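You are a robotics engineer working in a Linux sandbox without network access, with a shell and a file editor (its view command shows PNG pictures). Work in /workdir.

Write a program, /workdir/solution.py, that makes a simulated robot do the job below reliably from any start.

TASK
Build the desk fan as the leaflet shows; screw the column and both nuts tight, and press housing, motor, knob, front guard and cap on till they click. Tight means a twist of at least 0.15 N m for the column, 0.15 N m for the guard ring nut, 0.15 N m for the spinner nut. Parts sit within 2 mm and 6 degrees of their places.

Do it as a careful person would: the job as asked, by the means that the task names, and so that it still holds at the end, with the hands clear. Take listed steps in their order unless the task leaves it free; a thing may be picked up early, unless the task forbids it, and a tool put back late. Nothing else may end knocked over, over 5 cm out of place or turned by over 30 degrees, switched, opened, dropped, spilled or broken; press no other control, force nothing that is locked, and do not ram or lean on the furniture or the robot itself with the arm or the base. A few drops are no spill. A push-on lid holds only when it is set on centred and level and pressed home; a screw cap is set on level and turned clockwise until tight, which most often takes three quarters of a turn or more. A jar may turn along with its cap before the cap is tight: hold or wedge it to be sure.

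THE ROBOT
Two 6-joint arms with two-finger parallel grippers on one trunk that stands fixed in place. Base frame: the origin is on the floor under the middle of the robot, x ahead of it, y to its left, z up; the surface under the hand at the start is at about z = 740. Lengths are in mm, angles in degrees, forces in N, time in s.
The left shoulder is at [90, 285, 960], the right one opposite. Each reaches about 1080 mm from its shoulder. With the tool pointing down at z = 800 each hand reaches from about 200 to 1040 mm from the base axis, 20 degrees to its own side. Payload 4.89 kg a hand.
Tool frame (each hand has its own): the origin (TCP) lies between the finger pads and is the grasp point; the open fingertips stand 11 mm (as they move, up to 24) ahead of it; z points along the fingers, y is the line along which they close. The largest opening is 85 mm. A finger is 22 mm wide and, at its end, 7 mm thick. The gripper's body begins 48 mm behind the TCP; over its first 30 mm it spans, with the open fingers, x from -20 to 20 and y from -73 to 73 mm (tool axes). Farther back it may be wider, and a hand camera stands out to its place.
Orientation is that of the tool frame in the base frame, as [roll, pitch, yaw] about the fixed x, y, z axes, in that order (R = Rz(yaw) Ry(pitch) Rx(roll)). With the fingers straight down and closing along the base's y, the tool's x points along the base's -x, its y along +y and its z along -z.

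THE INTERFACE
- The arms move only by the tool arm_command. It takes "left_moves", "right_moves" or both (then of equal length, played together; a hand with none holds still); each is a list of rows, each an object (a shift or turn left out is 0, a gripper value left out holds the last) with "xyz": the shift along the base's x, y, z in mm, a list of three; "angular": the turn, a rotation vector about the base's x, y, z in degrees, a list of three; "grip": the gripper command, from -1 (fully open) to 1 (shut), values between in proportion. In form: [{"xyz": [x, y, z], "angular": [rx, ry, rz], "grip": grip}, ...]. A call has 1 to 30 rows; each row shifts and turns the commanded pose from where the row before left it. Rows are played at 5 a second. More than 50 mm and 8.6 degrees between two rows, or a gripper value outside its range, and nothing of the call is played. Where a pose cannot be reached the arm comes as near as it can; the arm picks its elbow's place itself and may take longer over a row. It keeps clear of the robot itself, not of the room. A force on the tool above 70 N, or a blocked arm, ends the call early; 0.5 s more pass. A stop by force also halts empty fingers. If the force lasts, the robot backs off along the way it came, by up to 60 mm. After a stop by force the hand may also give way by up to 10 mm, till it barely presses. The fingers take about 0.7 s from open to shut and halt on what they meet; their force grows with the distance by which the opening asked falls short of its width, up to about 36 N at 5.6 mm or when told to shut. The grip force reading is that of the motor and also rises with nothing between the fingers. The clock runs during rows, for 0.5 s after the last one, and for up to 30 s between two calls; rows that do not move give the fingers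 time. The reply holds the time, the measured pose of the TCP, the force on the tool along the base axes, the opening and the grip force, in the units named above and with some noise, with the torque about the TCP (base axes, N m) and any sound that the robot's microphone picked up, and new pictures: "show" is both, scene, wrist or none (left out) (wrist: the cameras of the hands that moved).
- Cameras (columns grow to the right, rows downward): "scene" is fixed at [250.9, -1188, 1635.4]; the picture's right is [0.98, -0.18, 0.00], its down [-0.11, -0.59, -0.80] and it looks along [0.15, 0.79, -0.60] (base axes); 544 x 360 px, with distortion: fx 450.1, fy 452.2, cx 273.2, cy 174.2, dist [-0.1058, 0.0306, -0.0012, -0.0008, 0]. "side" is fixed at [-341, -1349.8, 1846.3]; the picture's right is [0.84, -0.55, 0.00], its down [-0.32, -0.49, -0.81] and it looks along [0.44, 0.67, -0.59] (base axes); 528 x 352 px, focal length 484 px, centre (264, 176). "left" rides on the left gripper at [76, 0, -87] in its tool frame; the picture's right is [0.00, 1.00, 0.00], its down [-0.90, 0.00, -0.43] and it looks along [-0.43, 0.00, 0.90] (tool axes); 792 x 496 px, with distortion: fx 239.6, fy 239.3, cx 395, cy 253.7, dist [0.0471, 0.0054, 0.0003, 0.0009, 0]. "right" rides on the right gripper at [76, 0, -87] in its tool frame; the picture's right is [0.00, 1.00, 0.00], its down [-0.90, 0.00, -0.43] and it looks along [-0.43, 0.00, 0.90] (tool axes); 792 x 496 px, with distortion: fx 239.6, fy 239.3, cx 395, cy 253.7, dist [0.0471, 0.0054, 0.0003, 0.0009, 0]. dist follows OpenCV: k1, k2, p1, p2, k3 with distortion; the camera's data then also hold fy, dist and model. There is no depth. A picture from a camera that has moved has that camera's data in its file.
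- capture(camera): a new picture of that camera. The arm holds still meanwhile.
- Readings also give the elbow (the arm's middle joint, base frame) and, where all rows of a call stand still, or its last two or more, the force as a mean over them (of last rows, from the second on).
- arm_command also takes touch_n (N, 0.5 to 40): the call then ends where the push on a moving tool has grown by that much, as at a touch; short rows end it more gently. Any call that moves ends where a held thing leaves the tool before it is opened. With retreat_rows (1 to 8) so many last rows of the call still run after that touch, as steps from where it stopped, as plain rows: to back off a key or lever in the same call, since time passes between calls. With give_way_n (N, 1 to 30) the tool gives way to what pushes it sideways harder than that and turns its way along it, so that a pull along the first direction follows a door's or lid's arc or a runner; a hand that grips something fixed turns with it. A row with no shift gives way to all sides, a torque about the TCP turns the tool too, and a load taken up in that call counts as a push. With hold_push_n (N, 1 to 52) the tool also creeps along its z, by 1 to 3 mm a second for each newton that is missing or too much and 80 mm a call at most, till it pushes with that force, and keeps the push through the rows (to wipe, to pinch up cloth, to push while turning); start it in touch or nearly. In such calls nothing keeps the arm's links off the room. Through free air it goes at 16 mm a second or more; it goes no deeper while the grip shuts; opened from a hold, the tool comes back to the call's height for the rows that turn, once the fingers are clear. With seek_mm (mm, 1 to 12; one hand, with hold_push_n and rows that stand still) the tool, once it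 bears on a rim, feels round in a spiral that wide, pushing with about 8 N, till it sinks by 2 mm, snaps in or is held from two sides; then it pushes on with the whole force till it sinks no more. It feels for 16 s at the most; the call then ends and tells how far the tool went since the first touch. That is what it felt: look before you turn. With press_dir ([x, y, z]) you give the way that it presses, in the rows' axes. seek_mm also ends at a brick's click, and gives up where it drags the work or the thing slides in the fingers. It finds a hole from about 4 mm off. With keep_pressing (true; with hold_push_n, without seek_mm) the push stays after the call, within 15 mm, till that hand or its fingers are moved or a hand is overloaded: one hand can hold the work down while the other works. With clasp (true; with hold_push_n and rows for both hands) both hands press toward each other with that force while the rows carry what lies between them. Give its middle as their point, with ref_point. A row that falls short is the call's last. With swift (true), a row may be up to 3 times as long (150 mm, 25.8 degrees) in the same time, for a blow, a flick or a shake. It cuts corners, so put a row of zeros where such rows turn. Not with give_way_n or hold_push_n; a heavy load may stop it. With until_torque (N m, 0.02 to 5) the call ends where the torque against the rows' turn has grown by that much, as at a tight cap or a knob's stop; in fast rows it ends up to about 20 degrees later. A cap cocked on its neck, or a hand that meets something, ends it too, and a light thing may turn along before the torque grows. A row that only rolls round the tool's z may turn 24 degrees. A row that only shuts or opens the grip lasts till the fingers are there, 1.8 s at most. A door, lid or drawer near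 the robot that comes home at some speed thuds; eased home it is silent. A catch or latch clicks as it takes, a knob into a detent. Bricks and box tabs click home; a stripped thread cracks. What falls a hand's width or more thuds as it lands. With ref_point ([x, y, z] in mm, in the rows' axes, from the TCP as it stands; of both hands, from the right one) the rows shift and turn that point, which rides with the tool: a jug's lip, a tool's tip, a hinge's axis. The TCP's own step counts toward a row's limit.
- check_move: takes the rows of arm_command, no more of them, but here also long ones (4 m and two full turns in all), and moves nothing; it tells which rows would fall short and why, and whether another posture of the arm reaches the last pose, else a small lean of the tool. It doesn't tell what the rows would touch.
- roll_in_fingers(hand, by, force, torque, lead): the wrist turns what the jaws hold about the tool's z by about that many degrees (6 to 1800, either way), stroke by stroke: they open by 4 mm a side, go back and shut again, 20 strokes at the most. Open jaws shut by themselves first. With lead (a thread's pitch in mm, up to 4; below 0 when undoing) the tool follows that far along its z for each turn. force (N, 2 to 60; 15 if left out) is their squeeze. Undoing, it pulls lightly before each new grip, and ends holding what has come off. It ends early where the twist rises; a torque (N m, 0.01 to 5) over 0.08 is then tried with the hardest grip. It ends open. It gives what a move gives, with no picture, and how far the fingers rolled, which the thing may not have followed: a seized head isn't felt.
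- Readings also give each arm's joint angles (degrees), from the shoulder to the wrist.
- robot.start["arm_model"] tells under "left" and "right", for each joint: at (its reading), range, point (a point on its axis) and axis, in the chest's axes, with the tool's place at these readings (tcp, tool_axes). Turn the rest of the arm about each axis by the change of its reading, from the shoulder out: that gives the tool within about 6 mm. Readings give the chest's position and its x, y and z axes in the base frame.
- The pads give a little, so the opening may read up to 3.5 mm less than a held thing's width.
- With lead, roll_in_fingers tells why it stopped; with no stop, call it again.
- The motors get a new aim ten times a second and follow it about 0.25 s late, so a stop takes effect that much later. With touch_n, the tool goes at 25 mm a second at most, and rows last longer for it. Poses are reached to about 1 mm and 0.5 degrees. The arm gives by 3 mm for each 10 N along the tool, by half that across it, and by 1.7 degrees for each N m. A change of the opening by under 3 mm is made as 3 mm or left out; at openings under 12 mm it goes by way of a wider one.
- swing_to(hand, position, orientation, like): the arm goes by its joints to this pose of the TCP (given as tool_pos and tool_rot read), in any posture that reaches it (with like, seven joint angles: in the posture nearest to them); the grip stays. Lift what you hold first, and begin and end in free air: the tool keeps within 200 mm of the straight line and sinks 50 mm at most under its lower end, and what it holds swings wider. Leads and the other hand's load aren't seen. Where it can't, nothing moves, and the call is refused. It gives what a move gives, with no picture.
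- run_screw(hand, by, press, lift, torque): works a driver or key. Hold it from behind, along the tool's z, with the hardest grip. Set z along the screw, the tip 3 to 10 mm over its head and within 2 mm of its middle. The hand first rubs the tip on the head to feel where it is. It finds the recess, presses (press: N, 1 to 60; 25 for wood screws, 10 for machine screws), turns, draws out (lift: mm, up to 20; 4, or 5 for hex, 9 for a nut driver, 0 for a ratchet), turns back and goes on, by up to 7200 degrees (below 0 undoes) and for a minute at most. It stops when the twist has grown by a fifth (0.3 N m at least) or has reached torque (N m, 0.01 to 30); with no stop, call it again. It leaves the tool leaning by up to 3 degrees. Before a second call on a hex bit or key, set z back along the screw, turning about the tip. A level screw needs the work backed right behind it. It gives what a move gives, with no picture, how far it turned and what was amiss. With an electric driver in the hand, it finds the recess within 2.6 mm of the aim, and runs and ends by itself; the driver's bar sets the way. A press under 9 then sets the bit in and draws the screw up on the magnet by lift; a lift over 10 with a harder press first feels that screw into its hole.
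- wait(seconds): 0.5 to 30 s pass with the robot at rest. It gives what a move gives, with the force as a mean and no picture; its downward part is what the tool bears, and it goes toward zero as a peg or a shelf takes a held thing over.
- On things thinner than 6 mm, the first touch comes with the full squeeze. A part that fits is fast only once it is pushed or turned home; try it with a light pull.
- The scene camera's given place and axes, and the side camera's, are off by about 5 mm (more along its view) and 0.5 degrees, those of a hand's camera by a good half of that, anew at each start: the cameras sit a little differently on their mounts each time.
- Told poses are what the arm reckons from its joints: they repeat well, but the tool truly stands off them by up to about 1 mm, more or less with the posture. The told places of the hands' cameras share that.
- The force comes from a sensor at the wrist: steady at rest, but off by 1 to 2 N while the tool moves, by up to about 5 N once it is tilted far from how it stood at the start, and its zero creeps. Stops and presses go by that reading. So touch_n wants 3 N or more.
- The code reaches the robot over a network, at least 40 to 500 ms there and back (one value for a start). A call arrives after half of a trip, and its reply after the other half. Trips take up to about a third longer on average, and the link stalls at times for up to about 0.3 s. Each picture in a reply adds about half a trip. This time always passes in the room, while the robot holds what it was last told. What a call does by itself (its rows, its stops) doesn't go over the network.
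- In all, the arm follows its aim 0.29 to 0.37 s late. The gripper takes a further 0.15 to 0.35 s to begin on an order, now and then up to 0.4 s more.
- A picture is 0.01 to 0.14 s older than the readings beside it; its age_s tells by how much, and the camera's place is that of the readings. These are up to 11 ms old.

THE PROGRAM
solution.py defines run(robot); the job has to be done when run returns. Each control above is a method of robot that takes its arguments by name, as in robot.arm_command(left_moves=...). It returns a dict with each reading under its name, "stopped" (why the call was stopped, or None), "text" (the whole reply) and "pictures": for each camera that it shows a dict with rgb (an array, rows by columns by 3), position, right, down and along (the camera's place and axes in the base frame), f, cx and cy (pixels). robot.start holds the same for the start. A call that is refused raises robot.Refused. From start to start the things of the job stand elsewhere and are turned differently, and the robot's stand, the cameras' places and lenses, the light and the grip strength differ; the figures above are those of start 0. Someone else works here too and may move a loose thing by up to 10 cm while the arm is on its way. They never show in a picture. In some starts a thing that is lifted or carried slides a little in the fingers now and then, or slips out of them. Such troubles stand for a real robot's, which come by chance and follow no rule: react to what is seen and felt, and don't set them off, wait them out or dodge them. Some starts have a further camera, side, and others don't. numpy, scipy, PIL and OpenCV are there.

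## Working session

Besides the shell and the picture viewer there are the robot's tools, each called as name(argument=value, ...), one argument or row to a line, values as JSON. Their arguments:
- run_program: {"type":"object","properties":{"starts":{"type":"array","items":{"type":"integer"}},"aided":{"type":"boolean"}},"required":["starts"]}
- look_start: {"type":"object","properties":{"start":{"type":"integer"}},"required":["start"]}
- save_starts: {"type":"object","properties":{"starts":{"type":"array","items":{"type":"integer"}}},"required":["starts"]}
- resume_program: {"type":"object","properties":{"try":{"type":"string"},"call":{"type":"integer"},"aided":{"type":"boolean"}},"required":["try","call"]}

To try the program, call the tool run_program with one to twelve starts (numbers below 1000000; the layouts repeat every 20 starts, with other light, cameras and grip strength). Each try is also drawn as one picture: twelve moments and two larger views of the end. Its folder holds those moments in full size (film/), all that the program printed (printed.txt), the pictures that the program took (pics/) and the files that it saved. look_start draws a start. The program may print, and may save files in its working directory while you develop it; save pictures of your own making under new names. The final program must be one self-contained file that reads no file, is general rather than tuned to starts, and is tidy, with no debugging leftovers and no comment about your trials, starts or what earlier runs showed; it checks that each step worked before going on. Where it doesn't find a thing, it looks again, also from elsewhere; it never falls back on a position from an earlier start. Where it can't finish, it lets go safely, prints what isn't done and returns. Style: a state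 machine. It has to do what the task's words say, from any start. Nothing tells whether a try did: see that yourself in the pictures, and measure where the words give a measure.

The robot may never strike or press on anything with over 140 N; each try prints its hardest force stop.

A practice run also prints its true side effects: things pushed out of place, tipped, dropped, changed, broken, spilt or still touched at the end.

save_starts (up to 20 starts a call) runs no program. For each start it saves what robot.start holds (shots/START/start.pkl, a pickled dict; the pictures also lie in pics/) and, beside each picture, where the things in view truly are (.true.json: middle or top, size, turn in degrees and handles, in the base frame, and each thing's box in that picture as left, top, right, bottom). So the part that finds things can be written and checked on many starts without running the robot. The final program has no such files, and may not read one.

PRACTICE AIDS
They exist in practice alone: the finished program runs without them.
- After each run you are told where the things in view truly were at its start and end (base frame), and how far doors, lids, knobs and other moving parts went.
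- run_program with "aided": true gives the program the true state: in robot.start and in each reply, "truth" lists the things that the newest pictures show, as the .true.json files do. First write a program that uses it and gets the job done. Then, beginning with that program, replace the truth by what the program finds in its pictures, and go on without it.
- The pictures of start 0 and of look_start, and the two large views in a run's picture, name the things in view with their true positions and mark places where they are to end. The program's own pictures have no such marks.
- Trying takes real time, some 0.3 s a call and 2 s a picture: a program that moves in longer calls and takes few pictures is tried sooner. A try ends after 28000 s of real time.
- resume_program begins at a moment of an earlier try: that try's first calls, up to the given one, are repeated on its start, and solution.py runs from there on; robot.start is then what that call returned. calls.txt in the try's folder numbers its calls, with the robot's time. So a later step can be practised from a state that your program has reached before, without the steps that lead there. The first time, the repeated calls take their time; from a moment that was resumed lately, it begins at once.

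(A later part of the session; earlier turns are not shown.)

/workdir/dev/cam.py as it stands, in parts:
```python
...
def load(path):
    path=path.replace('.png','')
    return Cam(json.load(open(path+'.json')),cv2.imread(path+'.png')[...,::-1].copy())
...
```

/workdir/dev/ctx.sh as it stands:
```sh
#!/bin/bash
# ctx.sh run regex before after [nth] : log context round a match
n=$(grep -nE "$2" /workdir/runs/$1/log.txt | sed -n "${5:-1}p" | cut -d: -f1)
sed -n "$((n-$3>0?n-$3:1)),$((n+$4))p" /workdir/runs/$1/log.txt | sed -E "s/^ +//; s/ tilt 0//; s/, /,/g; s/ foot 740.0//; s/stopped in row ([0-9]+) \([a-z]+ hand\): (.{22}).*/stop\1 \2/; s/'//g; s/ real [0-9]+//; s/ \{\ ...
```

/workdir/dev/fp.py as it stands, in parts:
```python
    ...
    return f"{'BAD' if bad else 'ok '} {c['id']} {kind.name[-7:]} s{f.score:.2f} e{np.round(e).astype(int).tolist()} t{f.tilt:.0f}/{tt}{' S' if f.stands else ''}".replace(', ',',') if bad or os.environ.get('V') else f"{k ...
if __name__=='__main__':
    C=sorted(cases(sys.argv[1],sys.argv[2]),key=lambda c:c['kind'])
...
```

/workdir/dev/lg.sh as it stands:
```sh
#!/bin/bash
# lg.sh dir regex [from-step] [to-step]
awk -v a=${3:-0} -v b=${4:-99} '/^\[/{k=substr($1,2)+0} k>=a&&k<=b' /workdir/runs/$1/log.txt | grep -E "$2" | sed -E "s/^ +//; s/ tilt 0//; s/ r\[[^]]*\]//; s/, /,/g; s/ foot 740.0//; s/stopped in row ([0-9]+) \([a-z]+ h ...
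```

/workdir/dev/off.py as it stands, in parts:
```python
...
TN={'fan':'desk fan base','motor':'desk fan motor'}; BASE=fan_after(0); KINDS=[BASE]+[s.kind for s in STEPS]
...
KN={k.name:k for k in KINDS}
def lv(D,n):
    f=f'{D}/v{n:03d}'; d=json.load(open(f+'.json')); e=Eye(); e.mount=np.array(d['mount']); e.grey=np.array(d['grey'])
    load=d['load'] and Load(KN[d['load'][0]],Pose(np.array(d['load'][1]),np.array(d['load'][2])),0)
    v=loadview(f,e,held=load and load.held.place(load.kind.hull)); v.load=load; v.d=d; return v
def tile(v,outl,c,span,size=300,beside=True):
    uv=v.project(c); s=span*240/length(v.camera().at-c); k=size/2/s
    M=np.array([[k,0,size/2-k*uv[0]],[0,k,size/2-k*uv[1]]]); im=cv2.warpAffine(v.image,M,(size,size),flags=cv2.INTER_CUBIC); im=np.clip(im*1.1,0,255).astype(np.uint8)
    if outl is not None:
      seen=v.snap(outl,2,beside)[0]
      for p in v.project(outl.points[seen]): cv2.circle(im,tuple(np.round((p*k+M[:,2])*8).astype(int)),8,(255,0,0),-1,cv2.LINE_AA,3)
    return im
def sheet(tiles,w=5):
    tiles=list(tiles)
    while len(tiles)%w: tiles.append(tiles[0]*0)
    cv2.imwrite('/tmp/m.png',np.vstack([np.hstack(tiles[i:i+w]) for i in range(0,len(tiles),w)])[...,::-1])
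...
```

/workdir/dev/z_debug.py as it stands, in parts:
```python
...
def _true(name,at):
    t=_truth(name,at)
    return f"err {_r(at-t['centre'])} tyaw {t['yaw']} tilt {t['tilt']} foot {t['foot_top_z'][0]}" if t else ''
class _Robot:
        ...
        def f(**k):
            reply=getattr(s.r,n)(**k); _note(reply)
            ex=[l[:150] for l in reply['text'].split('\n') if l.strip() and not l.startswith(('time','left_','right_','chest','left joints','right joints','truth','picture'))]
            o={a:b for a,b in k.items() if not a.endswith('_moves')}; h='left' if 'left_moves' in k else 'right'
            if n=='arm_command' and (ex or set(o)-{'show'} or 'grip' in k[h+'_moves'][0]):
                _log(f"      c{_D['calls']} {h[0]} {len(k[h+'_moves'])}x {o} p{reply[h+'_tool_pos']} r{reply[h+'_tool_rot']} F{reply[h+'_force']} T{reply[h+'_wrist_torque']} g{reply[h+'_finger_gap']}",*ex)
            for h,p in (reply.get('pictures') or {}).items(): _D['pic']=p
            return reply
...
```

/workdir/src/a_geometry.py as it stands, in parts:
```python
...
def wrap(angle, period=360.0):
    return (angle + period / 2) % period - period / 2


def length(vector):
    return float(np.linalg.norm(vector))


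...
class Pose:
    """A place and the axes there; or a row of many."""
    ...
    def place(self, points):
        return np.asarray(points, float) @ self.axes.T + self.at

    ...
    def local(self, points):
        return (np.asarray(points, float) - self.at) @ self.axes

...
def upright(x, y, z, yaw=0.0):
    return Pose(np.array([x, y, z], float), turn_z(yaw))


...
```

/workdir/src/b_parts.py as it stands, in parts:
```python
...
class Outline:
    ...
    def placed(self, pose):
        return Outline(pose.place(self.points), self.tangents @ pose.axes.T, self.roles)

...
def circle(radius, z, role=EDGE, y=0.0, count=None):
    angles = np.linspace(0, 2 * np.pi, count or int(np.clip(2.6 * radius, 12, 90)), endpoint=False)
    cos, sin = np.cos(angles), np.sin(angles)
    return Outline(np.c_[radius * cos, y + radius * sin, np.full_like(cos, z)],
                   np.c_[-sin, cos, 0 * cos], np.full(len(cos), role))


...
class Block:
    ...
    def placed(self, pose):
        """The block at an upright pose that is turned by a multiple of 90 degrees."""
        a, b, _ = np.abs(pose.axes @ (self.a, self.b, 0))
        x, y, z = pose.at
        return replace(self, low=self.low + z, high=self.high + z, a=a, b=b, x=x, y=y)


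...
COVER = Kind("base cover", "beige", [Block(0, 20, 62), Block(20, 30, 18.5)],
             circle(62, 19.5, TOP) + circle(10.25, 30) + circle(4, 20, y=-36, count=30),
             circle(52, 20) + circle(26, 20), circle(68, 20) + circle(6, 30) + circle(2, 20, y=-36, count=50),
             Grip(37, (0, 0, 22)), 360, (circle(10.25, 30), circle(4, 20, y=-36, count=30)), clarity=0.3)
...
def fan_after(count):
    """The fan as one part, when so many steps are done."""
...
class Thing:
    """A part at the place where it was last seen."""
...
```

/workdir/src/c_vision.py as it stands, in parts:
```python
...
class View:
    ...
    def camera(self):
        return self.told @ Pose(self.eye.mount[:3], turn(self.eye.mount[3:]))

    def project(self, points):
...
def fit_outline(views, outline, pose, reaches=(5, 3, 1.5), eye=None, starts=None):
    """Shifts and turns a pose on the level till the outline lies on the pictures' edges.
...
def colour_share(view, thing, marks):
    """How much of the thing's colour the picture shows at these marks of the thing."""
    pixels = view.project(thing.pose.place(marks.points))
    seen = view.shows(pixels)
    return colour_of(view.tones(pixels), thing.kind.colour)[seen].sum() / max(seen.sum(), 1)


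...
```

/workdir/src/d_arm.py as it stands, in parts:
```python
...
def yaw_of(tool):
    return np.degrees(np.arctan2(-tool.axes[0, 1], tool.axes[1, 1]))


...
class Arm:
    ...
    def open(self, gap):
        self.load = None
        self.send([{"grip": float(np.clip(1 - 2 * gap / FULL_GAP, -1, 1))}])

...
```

```bash
cd /workdir; grep -h "out of reach" runs/02[1-5]_*/log.txt | sed -E 's/ +/ /g; s/ F\[.*g[0-9.]+//' | cut -c1-260 | head; grep -m2 stock runs/025_start0/log.txt | sed -E "s/np.float64//g; s/\.0//g; s/[' ]//g" | cut -c1-500; grep -n "check_move" -r dev/*.py | head -5; dev/ctx.sh 025_start3 "not go into" 22 12
```

```text
 c429 r 16x {} p[285.7, -394.7, 871.8] r[-179.7, 0.4, 149.5] right hand out of reach, approached as far as the arm can: row 12 (row 12: the arm would meet the robot's body; short by 4.0 mm and 7.0 degrees)
stock[(fan,0,[452,-34],0.38),(weight,0,[302,278],0.79),(weight,0,[342,-62],0.73),(switch,0,[350,248],0.13),(ypack,0,[628,324],0.56),(cover,0,[432,126],0.38),(dknob,0,[560,60],0.53),(column,89,[328,380],0.4),(ousing,0,[372,-204],0.58),(motor,89,[298,-158],08),(guard,0,[502,334],0.62),(ngnut,0,[346,-290],0.45),(peller,0,[526,-200],0.22),(ernut,0,[308,-398],0.76),(guard,0,[514,-404],0.49),(ubcap,0,[584,-58],0.61),(erjob,0,[497,-559],0),(erjob,0,[378,-568],0)]
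stock[(fan,0,[450,-32],0.46),(weight,0,[302,280],0.83),(weight,0,[346,-42],0.36),(switch,0,[350,250],0.19),(ypack,0,[628,326],0.64),(cover,0,[432,128],0.47),(dknob,0,[560,62],0.69),(column,89,[328,384],0.45),(ousing,0,[370,-204],0.88),(motor,0,[308,-396],0.52),(guard,0,[502,338],0.77),(ngnut,0,[344,-290],0.72),(peller,0,[524,-200],0.55),(ernut,89,[332,-72],0.37),(guard,0,[510,-404],0.61),(ubcap,0,[582,-56],0.78),(erjob,0,[497,-559],0),(erjob,0,[378,-568],0)]
dev/e3.py:30:    print(robot.check_move(right_moves=[{'xyz':[700,0,0]}]))
[5] inspect c235 t498 
c237 r 1x p[430.0,-371.7,1198.4] F[-0.3,0.0,-0.1] g38.4
v072 locate fan ok at [579.8,-47.7] yaw -7.6 moved 0.8 sup 0.85 sight 0.80 col 1.00/0.33 err [-1.2,1.3,0.0] tyaw -14.0
v073 locate speed knob ok at [767.3,-13.6] yaw 0.0 moved 1.4 sup 1.00 sight 1.00 col 1.00/0.00 err [-0.7,0.4,0.5] tyaw -102.0
[5] pick c241 t516 right speed knob aside None
c244 r 6x {touch_n: 5} p[767.4,-13.6,767.3] F[-0.1,-0.4,0.5] g38.4
c245 r 1x p[767.4,-13.5,767.5] F[0.0,-0.1,0.7] g21.6
[5] carry c246 t524 
c248 r 4x {touch_n: 5} p[575.5,-82.7,816.1] F[-0.7,-0.1,0.0] g21.6
v075 inhand slid False gap 21.6 err [-0.6,0.1,0.1] tyaw -34.0 foot 789.0 fan 0.20 0.96 0.6
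[5] insert c249 t530 
c253 r 6x {touch_n: 4} p[575.7,-82.6,810.8] F[-0.5,-0.1,1.3] g21.6 stop5 the force on the tool 
c254 r 4x {hold_push_n: 8} p[575.6,-82.6,810.5] F[-2.2,0.0,7.0] g21.6
c257 r 4x {touch_n: 4} p[575.2,-83.0,810.8] F[-0.4,0.7,1.1] g21.6 stop3 the force on the tool 
v076 inhand slid False gap 21.6 err [-0.8,-0.1,-0.2] tyaw -34.0 foot 784.0 fan 0.20 1.00 0.7
c259 r 4x {hold_push_n: 8,seek_mm: 4} p[576.6,-80.8,809.8] F[0.3,-0.7,7.6] g21.6 the right tool went since the first touch: [1.1,1.9,-0.7]
c262 r 4x {touch_n: 4} p[575.5,-80.5,809.9] F[-0.3,-0.1,1.0] g21.6 stop3 the force on the tool 
c263 r 4x {hold_push_n: 8} p[575.7,-80.4,809.7] F[-0.3,0.1,8.4] g21.6
c266 r 4x {touch_n: 4} p[575.2,-81.1,809.8] F[-0.2,0.3,1.0] g21.6 stop3 the force on the tool 
v077 inhand slid False gap 21.6 err [-0.9,-0.2,-0.2] tyaw -35.0 tilt 2 foot 782.0 fan 0.20 0.92 1.2
c268 r 4x {hold_push_n: 8,seek_mm: 5} p[573.6,-76.0,810.6] F[-0.7,-2.2,6.4] g21.6 the right tool went since the first touch: [-2.0,4.9,0.9]
c271 r 4x {touch_n: 4} p[573.8,-76.2,810.7] F[-0.3,-0.4,0.7] g21.6 stop3 the force on the tool 
SETBACK the speed knob does not go into its seat
[5] recover c271 t595 
c274 r 8x {touch_n: 4} p[619.7,-199.6,767.8] F[0.1,0.6,1.2] g21.6 stop8 the force on the tool 
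c275 r 1x p[619.7,-199.6,767.8] F[-0.3,0.1,0.0] g36.3
[5] study c276 t605 
c277 r 1x p[619.3,-199.9,818.0] F[0.0,0.0,-0.1] g85.1
case_082 speed knob 5 views spot [620.0,-200.0,748.0] FOUND [619.0,-199.0,748.0] t0 score 1.20 err [-0.7,1.0,0.5] tyaw -43.0
[5] choose c287 t630 
[5] inspect c287 t630 
c288 r 1x p[628.5,-185.4,843.2] F[-0.1,0.1,-0.3] g38.0
v083 locate fan ok at [580.5,-47.8] yaw -16.8 moved 0.8 sup 0.87 sight 0.81 col 1.00/0.07 err [-0.5,1.2,0.0] tyaw -14.0
v084 locate speed knob ok at [619.1,-199.5] yaw 3.4 moved 0.6 sup 0.75 sight 1.00 col 1.00/0.00 err [-0.9,0.5,0.5] tyaw -43.0
[5] pick c292 t642 right speed knob aside None
```

```bash
cd /workdir; grep -E "^\[[2-5]\]|locate fan" runs/025_start3/log.txt | grep -A1 -E "^\[(4|5)\] (verify|inspect)" | cut -c1-150 | head -12; cd dev; python3 - <<'E'
from off import *
D='/workdir/runs/025_start3'; T=[]; K=fan_after(5)
for n,p in ((71,(580,-47.7,-14)),(72,(579.8,-47.7,-7.6)),(75,(579.8,-47.7,-7.6)),(83,(580.5,-47.8,-16.8))):
    v=lv(D,n); P=upright(p[0],p[1],740,p[2]); c=P.place([0,-36,40]); o=K.outline.placed(P)
    im=tile(v,None,c,18,300); uv=v.project(c); k=150/(18*240/length(v.camera().at-c))
    for q in v.project(o.points): cv2.circle(im,tuple(np.round(((q-uv)*k+150)*8).astype(int)),8,(255,0,0),-1,cv2.LINE_AA,3)
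    T.append(im)
sheet(T,4)
E
```

```text
[4] inspect c210 t449 real 199 
[4] pick c213 t454 real 201 left base cover tilt 0 aside None
--
[4] verify c233 t495 real 223 
    v071 locate fan ok at [580.1, -48.4] yaw -7.9 moved 0.8 sup 0.91 sight 0.79 col 0.91/0.17 err [-0.9, 0.6, 0.0] tyaw -14.0 tilt 0 foot 740.0
--
[5] inspect c235 t498 real 224 
    v072 locate fan ok at [579.8, -47.7] yaw -7.6 moved 0.8 sup 0.85 sight 0.80 col 1.00/0.33 err [-1.2, 1.3, 0.0] tyaw -14.0 tilt 0 foot 740.0
--
[5] inspect c287 t630 real 312 
    v083 locate fan ok at [580.5, -47.8] yaw -16.8 moved 0.8 sup 0.87 sight 0.81 col 1.00/0.07 err [-0.5, 1.2, 0.0] tyaw -14.0 tilt 0 foot 740.0
--
```

View /tmp/m.png

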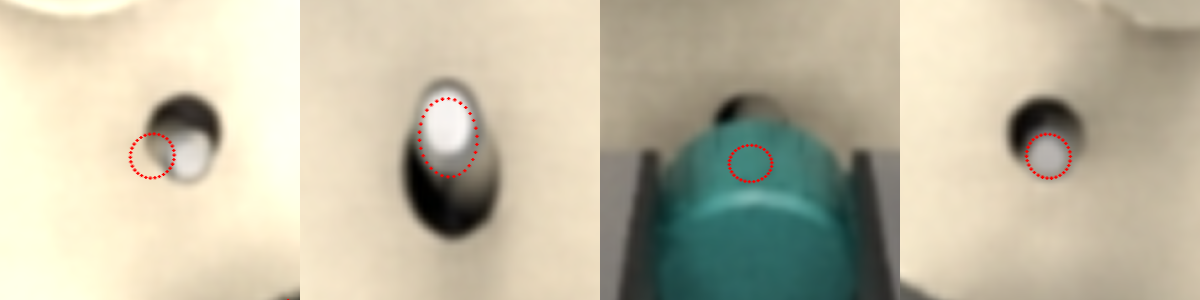

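```bash
cd /workdir; python3 - <<'E'
import json
for n in (66,67,68,69,70,71,72,75,76,77,83,86,87):
    d=json.load(open(f'runs/025_start3/v{n:03d}.json')); T=d['truth']
    print(n,d['side'],*[(k[-6:],T[k][0]['centre'],T[k][0]['yaw'],T[k][0]['tilt'],T[k][0]['seen']) for k in ('speed switch','base cover','desk fan base','speed knob')])
E
W=140 dev/ctx.sh 025_start3 "\[4\] carry" 0 22
```

```text
66 left ('switch', [572.0, -85.0, 763.0], 166.0, 0, 66) (' cover', [724.0, 126.0, 755.0], 175.0, 0, 66) ('n base', [581.0, -49.0, 769.0], -14.0, 0, 66) ('d knob', [768.0, -14.0, 747.0], -102.0, 0, 66)
67 left ('switch', [572.0, -85.0, 763.0], 166.0, 0, 67) (' cover', [724.0, 126.0, 755.0], 175.0, 0, 67) ('n base', [581.0, -49.0, 769.0], -14.0, 0, 67) ('d knob', [768.0, -14.0, 747.0], -102.0, 0, 67)
68 left ('switch', [572.0, -85.0, 763.0], 166.0, 0, 68) (' cover', [580.0, -49.0, 804.0], -7.0, 0, 68) ('n base', [581.0, -49.0, 769.0], -14.0, 0, 68) ('d knob', [768.0, -14.0, 747.0], -102.0, 0, 68)
69 left ('switch', [572.0, -85.0, 763.0], 166.0, 0, 69) (' cover', [511.0, -77.0, 828.0], -47.0, 1, 69) ('n base', [581.0, -49.0, 769.0], -14.0, 0, 69) ('d knob', [768.0, -14.0, 747.0], -102.0, 0, 69)
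70 left ('switch', [572.0, -85.0, 763.0], 166.0, 0, 70) (' cover', [580.0, -50.0, 804.0], -7.0, 1, 70) ('n base', [581.0, -49.0, 769.0], -14.0, 0, 70) ('d knob', [768.0, -14.0, 747.0], -102.0, 0, 70)
71 left ('switch', [574.0, -85.0, 764.0], 166.0, 5, 71) (' cover', [581.0, -49.0, 769.0], -7.0, 0, 71) ('n base', [581.0, -49.0, 769.0], -14.0, 0, 71) ('d knob', [768.0, -14.0, 747.0], -102.0, 0, 71)
72 right ('switch', [574.0, -85.0, 764.0], 166.0, 5, 72) (' cover', [581.0, -49.0, 769.0], -7.0, 0, 72) ('n base', [581.0, -49.0, 769.0], -14.0, 0, 72) ('d knob', [768.0, -14.0, 747.0], -102.0, 0, 72)
75 right ('switch', [574.0, -85.0, 764.0], 166.0, 5, 75) (' cover', [581.0, -49.0, 769.0], -7.0, 0, 75) ('n base', [581.0, -49.0, 769.0], -14.0, 0, 75) ('d knob', [576.0, -83.0, 796.0], -34.0, 0, 75)
76 right ('switch', [574.0, -85.0, 764.0], 166.0, 4, 76) (' cover', [581.0, -49.0, 769.0], -8.0, 0, 76) ('n base', [581.0, -49.0, 769.0], -14.0, 0, 76) ('d knob', [576.0, -83.0, 791.0], -34.0, 0, 76)
77 right ('switch', [572.0, -84.0, 763.0], 166.0, 0, 77) (' cover', [582.0, -49.0, 769.0], -17.0, 0, 77) ('n base', [581.0, -49.0, 769.0], -14.0, 0, 77) ('d knob', [576.0, -81.0, 790.0], -35.0, 2, 77)
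83 right ('switch', [571.0, -84.0, 764.0], 166.0, 2, 83) (' cover', [581.0, -49.0, 769.0], -19.0, 0, 83) ('n base', [581.0, -49.0, 769.0], -14.0, 0, 83) ('d knob', [620.0, -200.0, 747.0], -43.0, 0, 83)
86 right ('switch', [571.0, -84.0, 764.0], 166.0, 2, 86) (' cover', [581.0, -49.0, 769.0], -19.0, 0, 86) ('n base', [581.0, -49.0, 769.0], -14.0, 0, 86) ('d knob', [571.0, -82.0, 796.0], -33.0, 0, 86)
87 right ('switch', [572.0, -83.0, 764.0], 166.0, 1, 87) (' cover', [581.0, -49.0, 769.0], -18.0, 0, 87) ('n base', [581.0, -49.0, 769.0], -14.0, 0, 87) ('d knob', [571.0, -82.0, 789.0], -33.0, 1, 87)
[4] carry c217 t461 
c220 l 5x {touch_n: 5} p[580.1,-48.6,834.5] F[0.6,-0.2,-0.1] g35.2
v068 inhand slid False gap 35.2 err [0.2,0.3,0.3] tyaw -7.0 foot 789.0 fan 0.00 0.00 0.0
v069 locate fan ok at [580.3,-49.0] yaw -13.7 moved 0.2 sup 0.79 sight 0.56 col 0.94/0.02 err [-0.7,-0.0,0.0] tyaw -14.0
c225 l 5x {touch_n: 5} p[580.2,-49.4,834.4] F[0.5,0.0,0.1] g35.2
v070 inhand slid False gap 35.2 err [0.0,0.4,0.2] tyaw -7.0 tilt 1 foot 788.0 fan 0.00 0.00 0.0
[4] insert c226 t483 
c231 l 13x {touch_n: 4} p[580.8,-48.9,799.4] F[0.8,-0.2,1.0] g35.2 stop13 the force on the tool 
[4] release c231 t492 h 14.1 (start 14 home 14)
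c232 l 1x p[580.7,-48.9,799.4] F[0.5,0.0,0.6] g47.6
[4] verify c233 t495 
v071 locate fan ok at [580.1,-48.4] yaw -7.9 moved 0.8 sup 0.91 sight 0.79 col 0.91/0.17 err [-0.9,0.6,0.0] tyaw -14.0
[4] advance c235 t498 
[5] choose c235 t498 now [([581.0,-49.0,769.0],0)]
[5] inspect c235 t498 
c237 r 1x p[430.0,-371.7,1198.4] F[-0.3,0.0,-0.1] g38.4
v072 locate fan ok at [579.8,-47.7] yaw -7.6 moved 0.8 sup 0.85 sight 0.80 col 1.00/0.33 err [-1.2,1.3,0.0] tyaw -14.0
v073 locate speed knob ok at [767.3,-13.6] yaw 0.0 moved 1.4 sup 1.00 sight 1.00 col 1.00/0.00 err [-0.7,0.4,0.5] tyaw -102.0
[5] pick c241 t516 right speed knob aside None
c244 r 6x {touch_n: 5} p[767.4,-13.6,767.3] F[-0.1,-0.4,0.5] g38.4
c245 r 1x p[767.4,-13.5,767.5] F[0.0,-0.1,0.7] g21.6
[5] carry c246 t524 
c248 r 4x {touch_n: 5} p[575.5,-82.7,816.1] F[-0.7,-0.1,0.0] g21.6
```

```bash
cd /workdir; grep -h "locate base cover" runs/02[1-5]_*/log.txt | sed -E 's/.*yaw (\S+) moved \S+ sup (\S+).*col (\S+).*tyaw (\S+).*/\1 \4 \2 \3/' | awk '{d=$1-$2; while(d>180)d-=360; while(d<-180)d+=360; printf "%.1f(%s %s) ",d,$3,$4}'; echo; for d in runs/02[1-5]_*; do awk -v d=$(basename $d) '/^\[/{s=$1; st=$2} st=="insert"&&/hold_push/{n[s]++} END{printf "%s: ",d; for(k in n) printf "%s%d ",k,n[k]; print ""}' $d/log.txt; done | grep '\['; cd dev; python3 - <<'E'
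from off import *
D='/workdir/runs/025_start3'; v=lv(D,67); T=[]
for y in (175,182):
    P=upright(724,126,740,y); f=fit_outline([v],COVER.outline,P); th=Thing(COVER,f.pose); print(y,th.yaw,f.support,colour_share(v,th,COVER.filled),colour_share(v,th,COVER.empty))
    c=P.place([0,-36,20]); im=tile(v,None,c,18,300); uv=v.project(c); k=150/(18*240/length(v.camera().at-c))
    for q in v.project(COVER.outline.placed(f.pose).points): cv2.circle(im,tuple(np.round(((q-uv)*k+150)*8).astype(int)),8,(255,0,0),-1,cv2.LINE_AA,3)
    T.append(im)
sheet(T,2)
E
```

```text
-0.4(0.74 1.00/0.22) 0.2(0.91 0.92/0.49) 1.3(0.84 1.00/0.19) -0.8(0.94 1.00/0.36) 0.1(0.80 1.00/0.43) 0.2(0.89 1.00/0.06) -0.2(0.94 1.00/0.25) -0.2(0.75 1.00/0.41) 0.5(0.92 0.99/0.10) 0.6(0.94 0.98/0.26) 0.2(0.88 1.00/0.19) 0.4(0.87 0.98/0.49) -2.0(0.02 0.23/0.08) -2.0(0.02 0.25/0.12) 0.3(0.96 1.00/0.14) 0.2(0.89 1.00/0.08) 
021_start12: [2]1 [4]1 [5]1 [6]1 
022_start2: [0]1 
022_start3: [5]1 [0]1 
022_start4: [0]1 
022_start6: [5]1 [7]1 [8]1 [1]1 
022_start7: [3]1 [5]2 [11]1 [0]1 
022_start8: [6]1 [8]1 
025_start0: [5]1 [7]2 [11]2 [12]1 [0]1 [14]1 
025_start1: [5]1 [8]2 
025_start2: [2]1 [5]1 
025_start3: [5]6 [7]1 [8]1 
025_start4: [3]1 [7]1 [9]2 [0]1 
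025_start9: [3]1 [5]1 [7]1 [8]1 [12]1 [13]4 [1]1 
175 175.0 0.0 0.0 0.004818731049696604
182 -178.00000000000003 0.0 0.0 0.0030400713284810385
```

View /tmp/m.png

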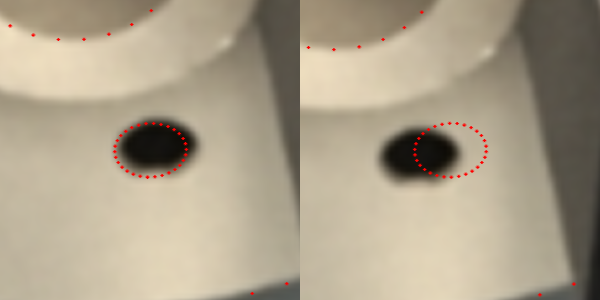

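```bash
cd /workdir/dev; python3 - <<'E'
from off import *
for D in sorted(glob.glob('/workdir/runs/02[25]_*')):
    o=''
    for f in sorted(glob.glob(D+'/v*.json')):
        d=json.load(open(f))
        if d['load'] and d['load'][0]=='base cover':
            P=Pose(np.array(d['tool_at']),np.array(d['tool_axes'])); th=Thing(COVER,P@Pose(np.array(d['load'][1]),np.array(d['load'][2]))); t=d['truth']['base cover'][0]
            o+=f" {f[-8:-5]}:{wrap(th.yaw-t['yaw']):.1f}(tool {yaw_of(P):.0f})"
    print(D[-10:],o)
E
```

```text
022_start0 
022_start2 
022_start3  081:0.0(tool 70) 082:-0.3(tool -119) 083:-0.3(tool -119) 084:-0.2(tool -119)
022_start4 
022_start5  048:1.2(tool 106) 049:0.8(tool 137) 050:0.7(tool 137) 051:0.7(tool 137)
022_start6  052:-0.9(tool -177) 053:-0.5(tool 168) 054:-0.5(tool 168) 055:-1.0(tool 169)
022_start7  050:0.4(tool -45) 051:0.7(tool -85) 052:0.9(tool -125) 053:1.1(tool -85)
022_start8  044:0.4(tool -172) 045:1.0(tool -165) 046:0.5(tool -125) 047:3.4(tool -166)
025_start0  071:0.5(tool 179) 072:0.6(tool -74) 073:0.2(tool -75) 074:0.1(tool -75)
025_start1  044:0.4(tool -169) 045:-0.0(tool -170) 046:0.5(tool -169) 047:0.2(tool -170)
025_start2  043:0.2(tool 1) 044:-0.1(tool 7) 045:-0.6(tool 7) 046:-0.0(tool 7)
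025_start3  067:0.3(tool 70) 068:-6.5(tool -119) 069:-6.7(tool -159) 070:-6.3(tool -118)
025_start4  056:0.0(tool -128) 057:0.3(tool -121) 058:0.3(tool -121) 059:0.3(tool -121)
025_start9  052:-1.2(tool 51) 053:-0.5(tool 138) 054:-0.5(tool 138) 055:-0.5(tool 138)
```

```bash
cd /workdir; W=135 dev/lg.sh 025_start4 "pick|inhand|SETB|case_|locate fan|insert|release|hold_push|advance|left the" 9 9 | sed -E 's/ T\[[^]]*\]//; s/ yaw [-0-9.]+//; s/ tyaw [-0-9.]+//' | tail -42
```

```text
v099 locate fan ok at [639.7,-18.0] moved 1.1 sup 0.97 sight 1.00 col 0.99/0.00 err [0.7,-0.0,75.0]
[9] pick c378 t770 left rear guard aside None
v102 inhand slid False gap 3.7 err [0.0,0.7,-0.8] tilt 3 foot 911.0 fan 0.00 0.00 0.0
v103 locate fan ok at [639.8,-18.1] moved 0.1 sup 0.96 sight 0.92 col 1.00/0.00 err [0.8,-0.1,75.0]
v104 inhand slid True gap 3.7 err [0.6,1.1,0.2] tilt 3 foot 910.0 fan 0.00 0.00 0.0
SETBACK the rear guard has slid in the fingers
case_109 rear guard 5 views spot [582.0,220.0,760.0] FOUND [585.0,220.0,760.0] t0 score 0.94 err [0.1,0.0,0.0]
v110 locate fan ok at [639.9,-18.1] moved 0.1 sup 0.94 sight 1.00 col 0.99/0.00 err [0.9,-0.1,75.0]
[9] pick c411 t842 left rear guard aside None
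v113 inhand slid True gap 3.1 err [0.1,1.0,0.6] tilt 2 foot 911.0 fan 0.00 0.00 0.0
SETBACK the rear guard has slid in the fingers
case_118 rear guard 5 views spot [582.0,220.0,760.0] FOUND [584.0,219.0,760.0] t0 score 0.91 err [0.4,-0.2,0.0]
v119 locate fan ok at [639.7,-18.1] moved 0.2 sup 0.98 sight 1.00 col 0.99/0.00 err [0.7,-0.1,75.0]
[9] pick c439 t902 left rear guard aside None
c444 l 13x {} p[518.6,78.5,931.8] F[0.4,-0.5,1.1] g0.0 stop7 the held thi
SETBACK the rear guard slipped out of the fingers
case_126 rear guard 5 views spot [583.0,108.0,755.0] FOUND [560.0,127.0,760.0] t0 score 0.93 err [0.2,0.0,0.0]
v127 locate fan ok at [639.9,-18.1] moved 0.2 sup 0.94 sight 1.00 col 1.00/0.00 err [0.9,-0.1,75.0]
[9] pick c463 t948 left rear guard aside None
v130 inhand slid False gap 6.5 err [-1.5,0.6,-3.1] tilt 3 foot 914.0 fan 0.00 0.00 0.0
v131 locate fan ok at [639.6,-18.1] moved 0.2 sup 0.96 sight 0.92 col 1.00/0.00 err [0.6,-0.1,75.0]
v132 inhand slid False gap 6.5 err [-2.1,0.3,-3.6] tilt 3 foot 913.0 fan 0.00 0.00 0.0
[9] insert c476 t973 
c482 l 4x {hold_push_n: 8} p[640.7,52.9,945.9] F[0.5,2.7,5.4] g4.1
v133 inhand slid False gap 4.1 err [-0.3,-0.2,-8.8] tilt 10 foot 888.0 fan 0.00 0.00 0.0
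c490 l 4x {hold_push_n: 8,seek_mm: 4} p[640.6,58.5,908.7] F[0.8,-0.6,0.6] g0.0 the left tool went since the first touc
SETBACK the rear guard slipped out of the fingers
case_138 rear guard 5 views spot [640.0,-18.0,899.0] FOUND [639.0,-18.0,903.0] t1 score 0.56 err [0.7,-0.3,-1.1] foot 884.0
case_143 rear guard 5 views spot [640.0,-13.0,755.0] NONE err [-1.9,3.8,-160.0] tilt 27 foot 860.0
case_160 rear guard 5 views spot [642.0,-18.0,912.0] FOUND [642.0,-18.0,913.0] t21 score 0.51 err [-0.1,-0.6,0.6] tilt 21 f
case_165 rear guard 5 views spot [640.0,-18.0,899.0] FOUND [642.0,-18.0,913.0] t21 score 0.49 err [-0.0,-0.7,0.9] tilt 21 f
[9] advance c565 t1176 
```

```bash
cd /workdir; for d in runs/02[125]_*; do awk -v d=$(basename $d) '/^\[/{s=$1} s=="[9]"&&/inhand/{printf "%s %s g%s %s%s%s t%s; ",d,$4,$6,$8,$9,$10,$14; d=""}' $d/log.txt; done | tr -d ' ' | sed 's/start/s/g; s/False//g'; echo; grep -o "Grip(7.*" dev/src_v1/b_parts.py; cd dev; python3 - <<'E'
from off import *
D='/workdir/runs/025_start4'; T=[]
for n in (101,104,112,113,129,132):
    v=lv(D,n); T.append(np.clip(cv2.resize(v.image[130:430,130:660],(424,240),interpolation=cv2.INTER_AREA),0,255).astype(np.uint8))
sheet(T,2)
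E
```

```text
021_s12-0.81g4.1[-0.2,0.9]tyawtfoot;-0.71g4.1[-0.8,0.7]tyawtfoot;022_s61.43g7.3[-0.1,-0.6]tyawtfoot;1.45g7.3[0.6,0.1]tyawtfoot;1.56g7.3[0.6,0.5]tyawtfoot;022_s7-1.04g6.8[-0.7,0.7]tyawtfoot;-0.97g6.8[-0.8,1.1]tyawtfoot;-1.29g6.8[-0.0,0.8]tyawtfoot;022_s80.11g6.3[0.6,0.2]tyawtfoot;0.03g6.3[0.2,0.2]tyawtfoot;0.17g6.3[0.6,-0.0]tyawtfoot;025_s0g5.2[0.0,1.2,-1.1]t1;g5.2[0.6,1.5,-0.9]t1;025_s1g6.5[-0.8,0.1,-0.1]t0;g6.5[-0.2,-0.1,-0.6]t0;025_s2g5.5[0.5,-0.3,-1.0]t2;g5.3[0.8,-0.5,-2.5]t2;025_s3Trueg5.3[0.7,-0.4,-0.1]t1;g6.4[0.5,-0.2,0.2]t1;g6.4[0.7,0.4,0.2]t1;025_s4g3.7[0.0,0.7,-0.8]t3;Trueg3.7[0.6,1.1,0.2]t3;Trueg3.1[0.1,1.0,0.6]t2;g6.5[-1.5,0.6,-3.1]t3;g6.5[-2.1,0.3,-3.6]t3;g4.1[-0.3,-0.2,-8.8]t10;025_s9g6.7[-1.9,0.5,-0.6]t0;g6.7[-1.3,0.3,-0.5]t0;
Grip(7, (0, 70.5, 31), ALL_ROUND, 26)])
```

View /tmp/m.png

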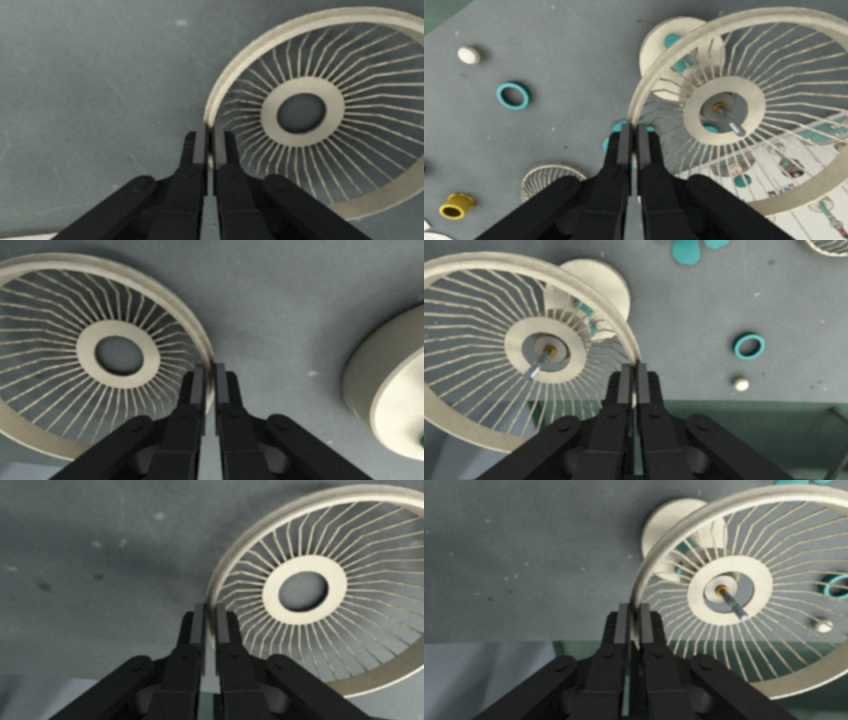

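```bash
cd /workdir/dev; python3 - <<'E'
from off import *
T=[]
for D,n in (('025_start4',101),('025_start4',112),('025_start4',129)):
    v=lv('/workdir/runs/'+D,n); P=v.tool@v.load.held; cam=P.local(v.camera().at); a=np.degrees(np.arctan2(cam[1],cam[0]))
    for ang in (a+180+50*np.sign(v.load.held.at[1]),):
        Q=P@upright(0,0,0,ang); c=Q.place([70,0,32]); sp=16; im=tile(v,None,c,sp,400); uv=v.project(c); k=200/(sp*240/length(v.camera().at-c))
        for (r,z),col in (((74,40),(255,0,0)),((71,40),(255,0,0)),((71,31),(0,255,0)),((67,31),(0,255,0)),((67,28),(0,0,255))):
            cv2.circle(im,tuple(np.round(((v.project(Q.place([r,0,z]))-uv)*k+200)*8).astype(int)),16,col,-1,cv2.LINE_AA,3)
        T.append(im)
sheet(T,3)
E
```

```text
(no output)
```

View /tmp/m.png

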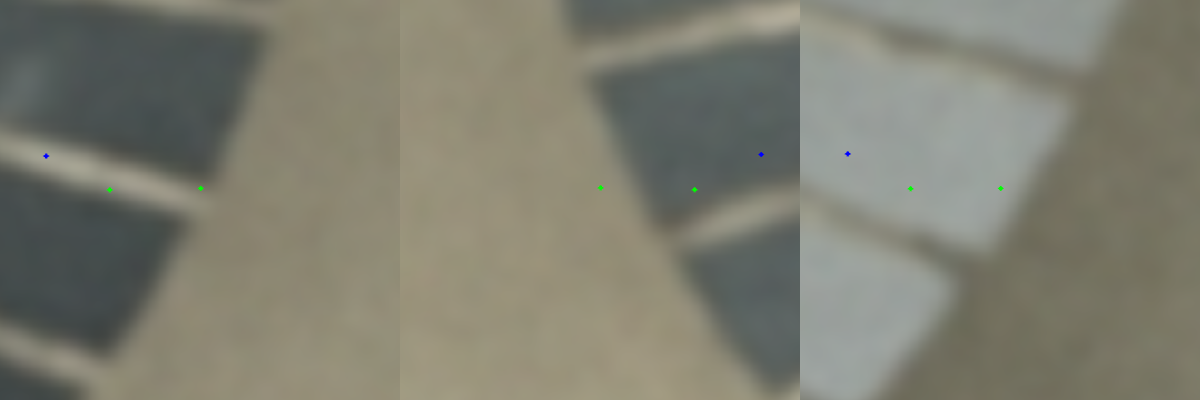

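```bash
cd /workdir; W=150 dev/lg.sh 025_start9 "pick|inhand|SETB|case_|locate f|insert|release|hold_push|advance|left the|touch|\{\} p" 13 13 | sed -E 's/ T\[[^]]*\]//; s/ yaw [-0-9.]+//; s/ tyaw [-0-9.]+//' | head -44
```

```text
c569 r 1x {} p[507.3,31.8,1008.2] F[-0.5,0.3,-0.1] g54.4
v122 locate front guard ok at [861.6,-371.4] moved 1.2 sup 0.93 sight 0.88 col 1.00/0.00 err [0.6,0.6,0.0]
[13] pick c571 t1178 right front guard aside None
c573 r 5x {touch_n: 5} p[861.8,-370.8,807.7] F[-0.4,-0.3,0.1] g54.4
c574 r 1x {} p[861.8,-371.0,807.7] F[-0.2,-0.1,0.2] g37.8
c577 r 5x {touch_n: 5} p[581.4,14.5,998.9] F[-0.8,-0.5,-0.9] g36.8
v124 inhand slid False gap 36.8 err [-0.2,-0.5,7.2] foot 923.0 fan 0.00 0.00 0.0
v125 locate fan ok at [581.6,14.2] moved 0.2 sup 0.98 sight 0.51 col 1.00/0.00 err [0.6,0.2,78.0]
c582 r 5x {touch_n: 5} p[581.2,14.4,999.3] F[-0.6,-0.4,0.1] g36.8
v126 inhand slid False gap 36.8 err [-0.4,0.3,6.6] foot 924.0 fan 0.00 0.00 0.0
[13] insert c583 t1199 
c584 r 6x {touch_n: 4} p[581.0,13.9,994.0] F[-0.8,-1.2,1.8] g36.5 stop4 the force on
c585 r 4x {hold_push_n: 8} p[581.6,14.3,993.7] F[-2.6,-3.1,7.6] g36.5
c588 r 4x {touch_n: 4} p[581.5,14.1,993.9] F[-1.1,-1.1,1.1] g36.5 stop3 the force on
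v127 inhand slid False gap 36.5 err [-0.3,0.0,7.2] foot 919.0 fan 0.00 0.00 0.0
c590 r 4x {hold_push_n: 8,seek_mm: 4} p[582.4,14.0,993.9] F[-3.3,-2.2,8.1] g36.5 the right tool went since the first touch: [1.0,0.
c593 r 4x {touch_n: 4} p[582.0,14.1,994.1] F[-1.9,-0.8,0.3] g36.5 stop3 the force on
c594 r 4x {hold_push_n: 8} p[582.0,14.1,993.9] F[-2.4,-1.2,8.0] g36.5
c598 r 4x {touch_n: 4} p[582.1,14.2,994.1] F[-1.6,-1.5,0.8] g36.5 stop3 the force on
v128 inhand slid False gap 36.5 err [0.3,0.2,7.4] foot 919.0 fan 0.00 0.00 0.0
c600 r 4x {hold_push_n: 8,seek_mm: 5} p[586.7,12.6,994.7] F[-5.0,1.8,7.3] g36.5 the right tool went since the first touch: [4.9,-1.6
c604 r 4x {touch_n: 4} p[586.6,12.3,995.0] F[-2.9,0.8,1.1] g36.5 stop3 the force on
SETBACK the front guard does not go into its seat
c606 r 15x {} p[671.5,-156.6,912.4] F[-0.7,-0.1,0.3] g0.0 stop10 the held thi
SETBACK the front guard slipped out of the fingers
c608 r 1x {} p[671.5,-156.7,912.4] F[-0.4,-0.6,-0.5] g46.4
c610 r 1x {} p[671.5,-156.8,952.8] F[0.1,0.1,-0.3] g85.1
case_133 front guard 5 views spot [672.0,-157.0,755.0] NONE err [-62.3,-244.2,-12.0] tilt 180
c622 l 1x {} p[429.4,369.8,1199.5] F[-0.2,0.6,-0.4] g85.1
c636 r 1x {} p[430.4,-369.6,1200.3] F[-0.4,-0.2,0.3] g85.1
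c649 r 1x {} p[440.2,-110.3,1040.1] F[0.1,-0.3,0.6] g85.1
case_150 front guard 5 views spot [732.0,86.0,810.0] FOUND [735.0,88.0,810.0] t0 score 1.06 err [1.0,0.9,43.3] tilt 180
[13] pick c659 t1387 left front guard aside ([762.0,200.0,740.0],0)
c662 l 1x {} p[429.8,370.0,1200.3] F[-1.2,0.5,0.3] g54.4
c665 l 5x {touch_n: 5} p[734.6,87.7,848.8] F[-0.8,0.3,1.0] g54.4
c666 l 1x {} p[734.6,87.6,848.9] F[-0.7,0.6,0.8] g0.0
c667 l 1x {} p[734.6,87.6,848.9] F[-0.5,0.3,0.9] g45.4
SETBACK the fingers did not close on the front guard
c669 l 1x {} p[734.6,87.6,848.9] F[-1.0,0.5,0.6] g45.4
c671 l 1x {} p[734.9,87.7,888.9] F[0.1,0.3,0.2] g85.1
case_155 front guard 5 views spot [735.0,88.0,755.0] FOUND [733.0,88.0,810.0] t1 score 0.78 err [-0.6,0.6,43.2] tilt 180
[13] pick c681 t1443 left front guard aside ([762.0,200.0,740.0],0)
c682 l 1x {} p[751.7,92.6,850.8] F[-0.6,-0.3,0.3] g54.4
c686 l 5x {touch_n: 5} p[733.2,88.1,849.9] F[0.2,0.1,-0.3] g54.4
```

```bash
cd /workdir/dev; python3 - <<'E'
from off import *
for D in sorted(glob.glob('/workdir/runs/02[1-5]_*')):
    prev=None;o=''
    for f in sorted(glob.glob(D+'/v*.json')):
        d=json.load(open(f)); L=d.get('load')
        if not L or not d.get('truth'): prev=None; continue
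        k=KN[L[0]]; P=Pose(np.array(d['tool_at']),np.array(d['tool_axes'])); th=Thing(k,P@Pose(np.array(L[1]),np.array(L[2])))
        t=min(d['truth'][TN.get(k.name,k.name)],key=lambda t:length(th.centre-t['centre']))
        if t['seen']!=int(f[-8:-5]): continue
        e=P.local(t['centre'])
        if prev is not None and prev[0] is k and (length(e-prev[1])>2.0 or abs(t['tilt']-prev[2])>2): o+=f" {f[-8:-5]} {k.name[-9:]} {np.round(e-prev[1]).astype(int).tolist()} t{prev[2]}>{t['tilt']} g{prev[3]}>{d['gap']};".replace(', ',',')
        prev=(k,e,t['tilt'],d['gap'])
    if o: print(D[-10:],o)
E
```

```text
Traceback (most recent call last):
  File "<stdin>", line 9, in <module>
KeyError: 'seen'
```

```bash
cd /workdir/dev; cat > slides.py <<'E'
from off import *
def pairs(pat='02[1-9]'):
  for D in sorted(glob.glob(f'/workdir/runs/{pat}_*')):
    first=None
    for f in sorted(glob.glob(D+'/v*.json')):
        d=json.load(open(f)); L=d.get('load'); n=int(f[-8:-5])
        if not L or not d.get('truth'): first=None; continue
        k=KN[L[0]]; P=Pose(np.array(d['tool_at']),np.array(d['tool_axes'])); th=Thing(k,P@Pose(np.array(L[1]),np.array(L[2])))
        t=min(d['truth'][TN.get(k.name,k.name)],key=lambda t:length(th.centre-t['centre']))
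        if t.get('seen',n)!=n: continue
        e=P.local(t['centre']); now=dict(n=n,e=e,tilt=t['tilt'],gap=d['gap'],k=k,twist=wrap(t['yaw']-yaw_of(P)),D=D,z=t['centre'][2])
        if first is None or first['k'] is not k: first=now if t['foot_top_z'][0]<741.5 else None
        else: yield first,now
if __name__=='__main__':
    last=None
    for a,b in pairs():
        if (length(b['e']-a['e'])>2.0 or abs(a['tilt']-b['tilt'])>2) and last is not a:
            last=a; print(f"{a['D'][-10:].replace('start','')} {a['n']}>{b['n']} {a['k'].name[-9:]} {np.round(b['e']-a['e']).astype(int).tolist()} t{a['tilt']}>{b['tilt']} g{a['gap']}>{b['gap']}".replace(', ',','),end=' | ')
E
python3 slides.py
```

```text
022_3 147>148 column [0,0,5] t0>1 g27.1>27.1 | 022_7 34>35 st weight [2,-1,0] t0>0 g56.0>56.0 | 025_0 50>51 st weight [1,1,2] t0>0 g56.0>56.0 | 025_0 63>64 ed switch [-1,-2,1] t0>0 g20.0>20.0 | 025_0 67>68 tery pack [-1,2,1] t0>0 g34.0>34.0 | 025_0 71>72 ase cover [0,-2,0] t0>0 g36.8>36.4 | 025_0 138>140 ear guard [-1,-1,-2] t0>1 g5.2>5.2 | 025_2 39>40 tery pack [0,0,1] t0>4 g34.1>34.1 | 025_4 78>79 column [0,1,4] t0>0 g27.5>27.2 | 025_4 101>104 ear guard [1,0,2] t4>3 g3.7>3.7 | 025_4 112>113 ear guard [1,1,3] t2>2 g6.5>3.1 | 025_4 129>133 ear guard [-1,-1,-6] t3>10 g6.5>4.1 | 025_9 123>124 ont guard [0,-1,7] t0>0 g37.8>36.8 | 
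```

```bash
cd /workdir; grep -l -E "fall short|would" runs/00*/printed.txt | head -3; grep -h -E "'text'.*(short|reach)" runs/00*/printed.txt | cut -c1-700 | head -3
```

```text
runs/004_start0/printed.txt
{'stopped': None, 'text': 'right hand would fall short: row 1 (row 1: joint 3 at its end (1 is at the shoulder); short by 305.0 mm and 0.0 degrees; no clear posture reaches the last pose from here)', 'right hand would fall short': 'row 1 (row 1: joint 3 at its end (1 is at the shoulder); short by 305.0 mm and 0.0 degrees; no clear posture reaches the last pose from here)', 'truth': [{'name': 'desk fan base', 'centre': [450.0, -33.0, 769.0], 'size': [124.0, 124.0, 58.0], 'yaw': -89.0, 'tilt': 0, 'foot_top_z': [740.0, 798.0]}, {'name': 'ballast weight', 'centre': [339.0, -62.0, 751.0], 'size': [16.0, 56.0, 22.0], 'yaw': 157.0, 'tilt': 0, 'foot_top_z': [740.0, 762.0]}, {'name': 'ballast weight'
```

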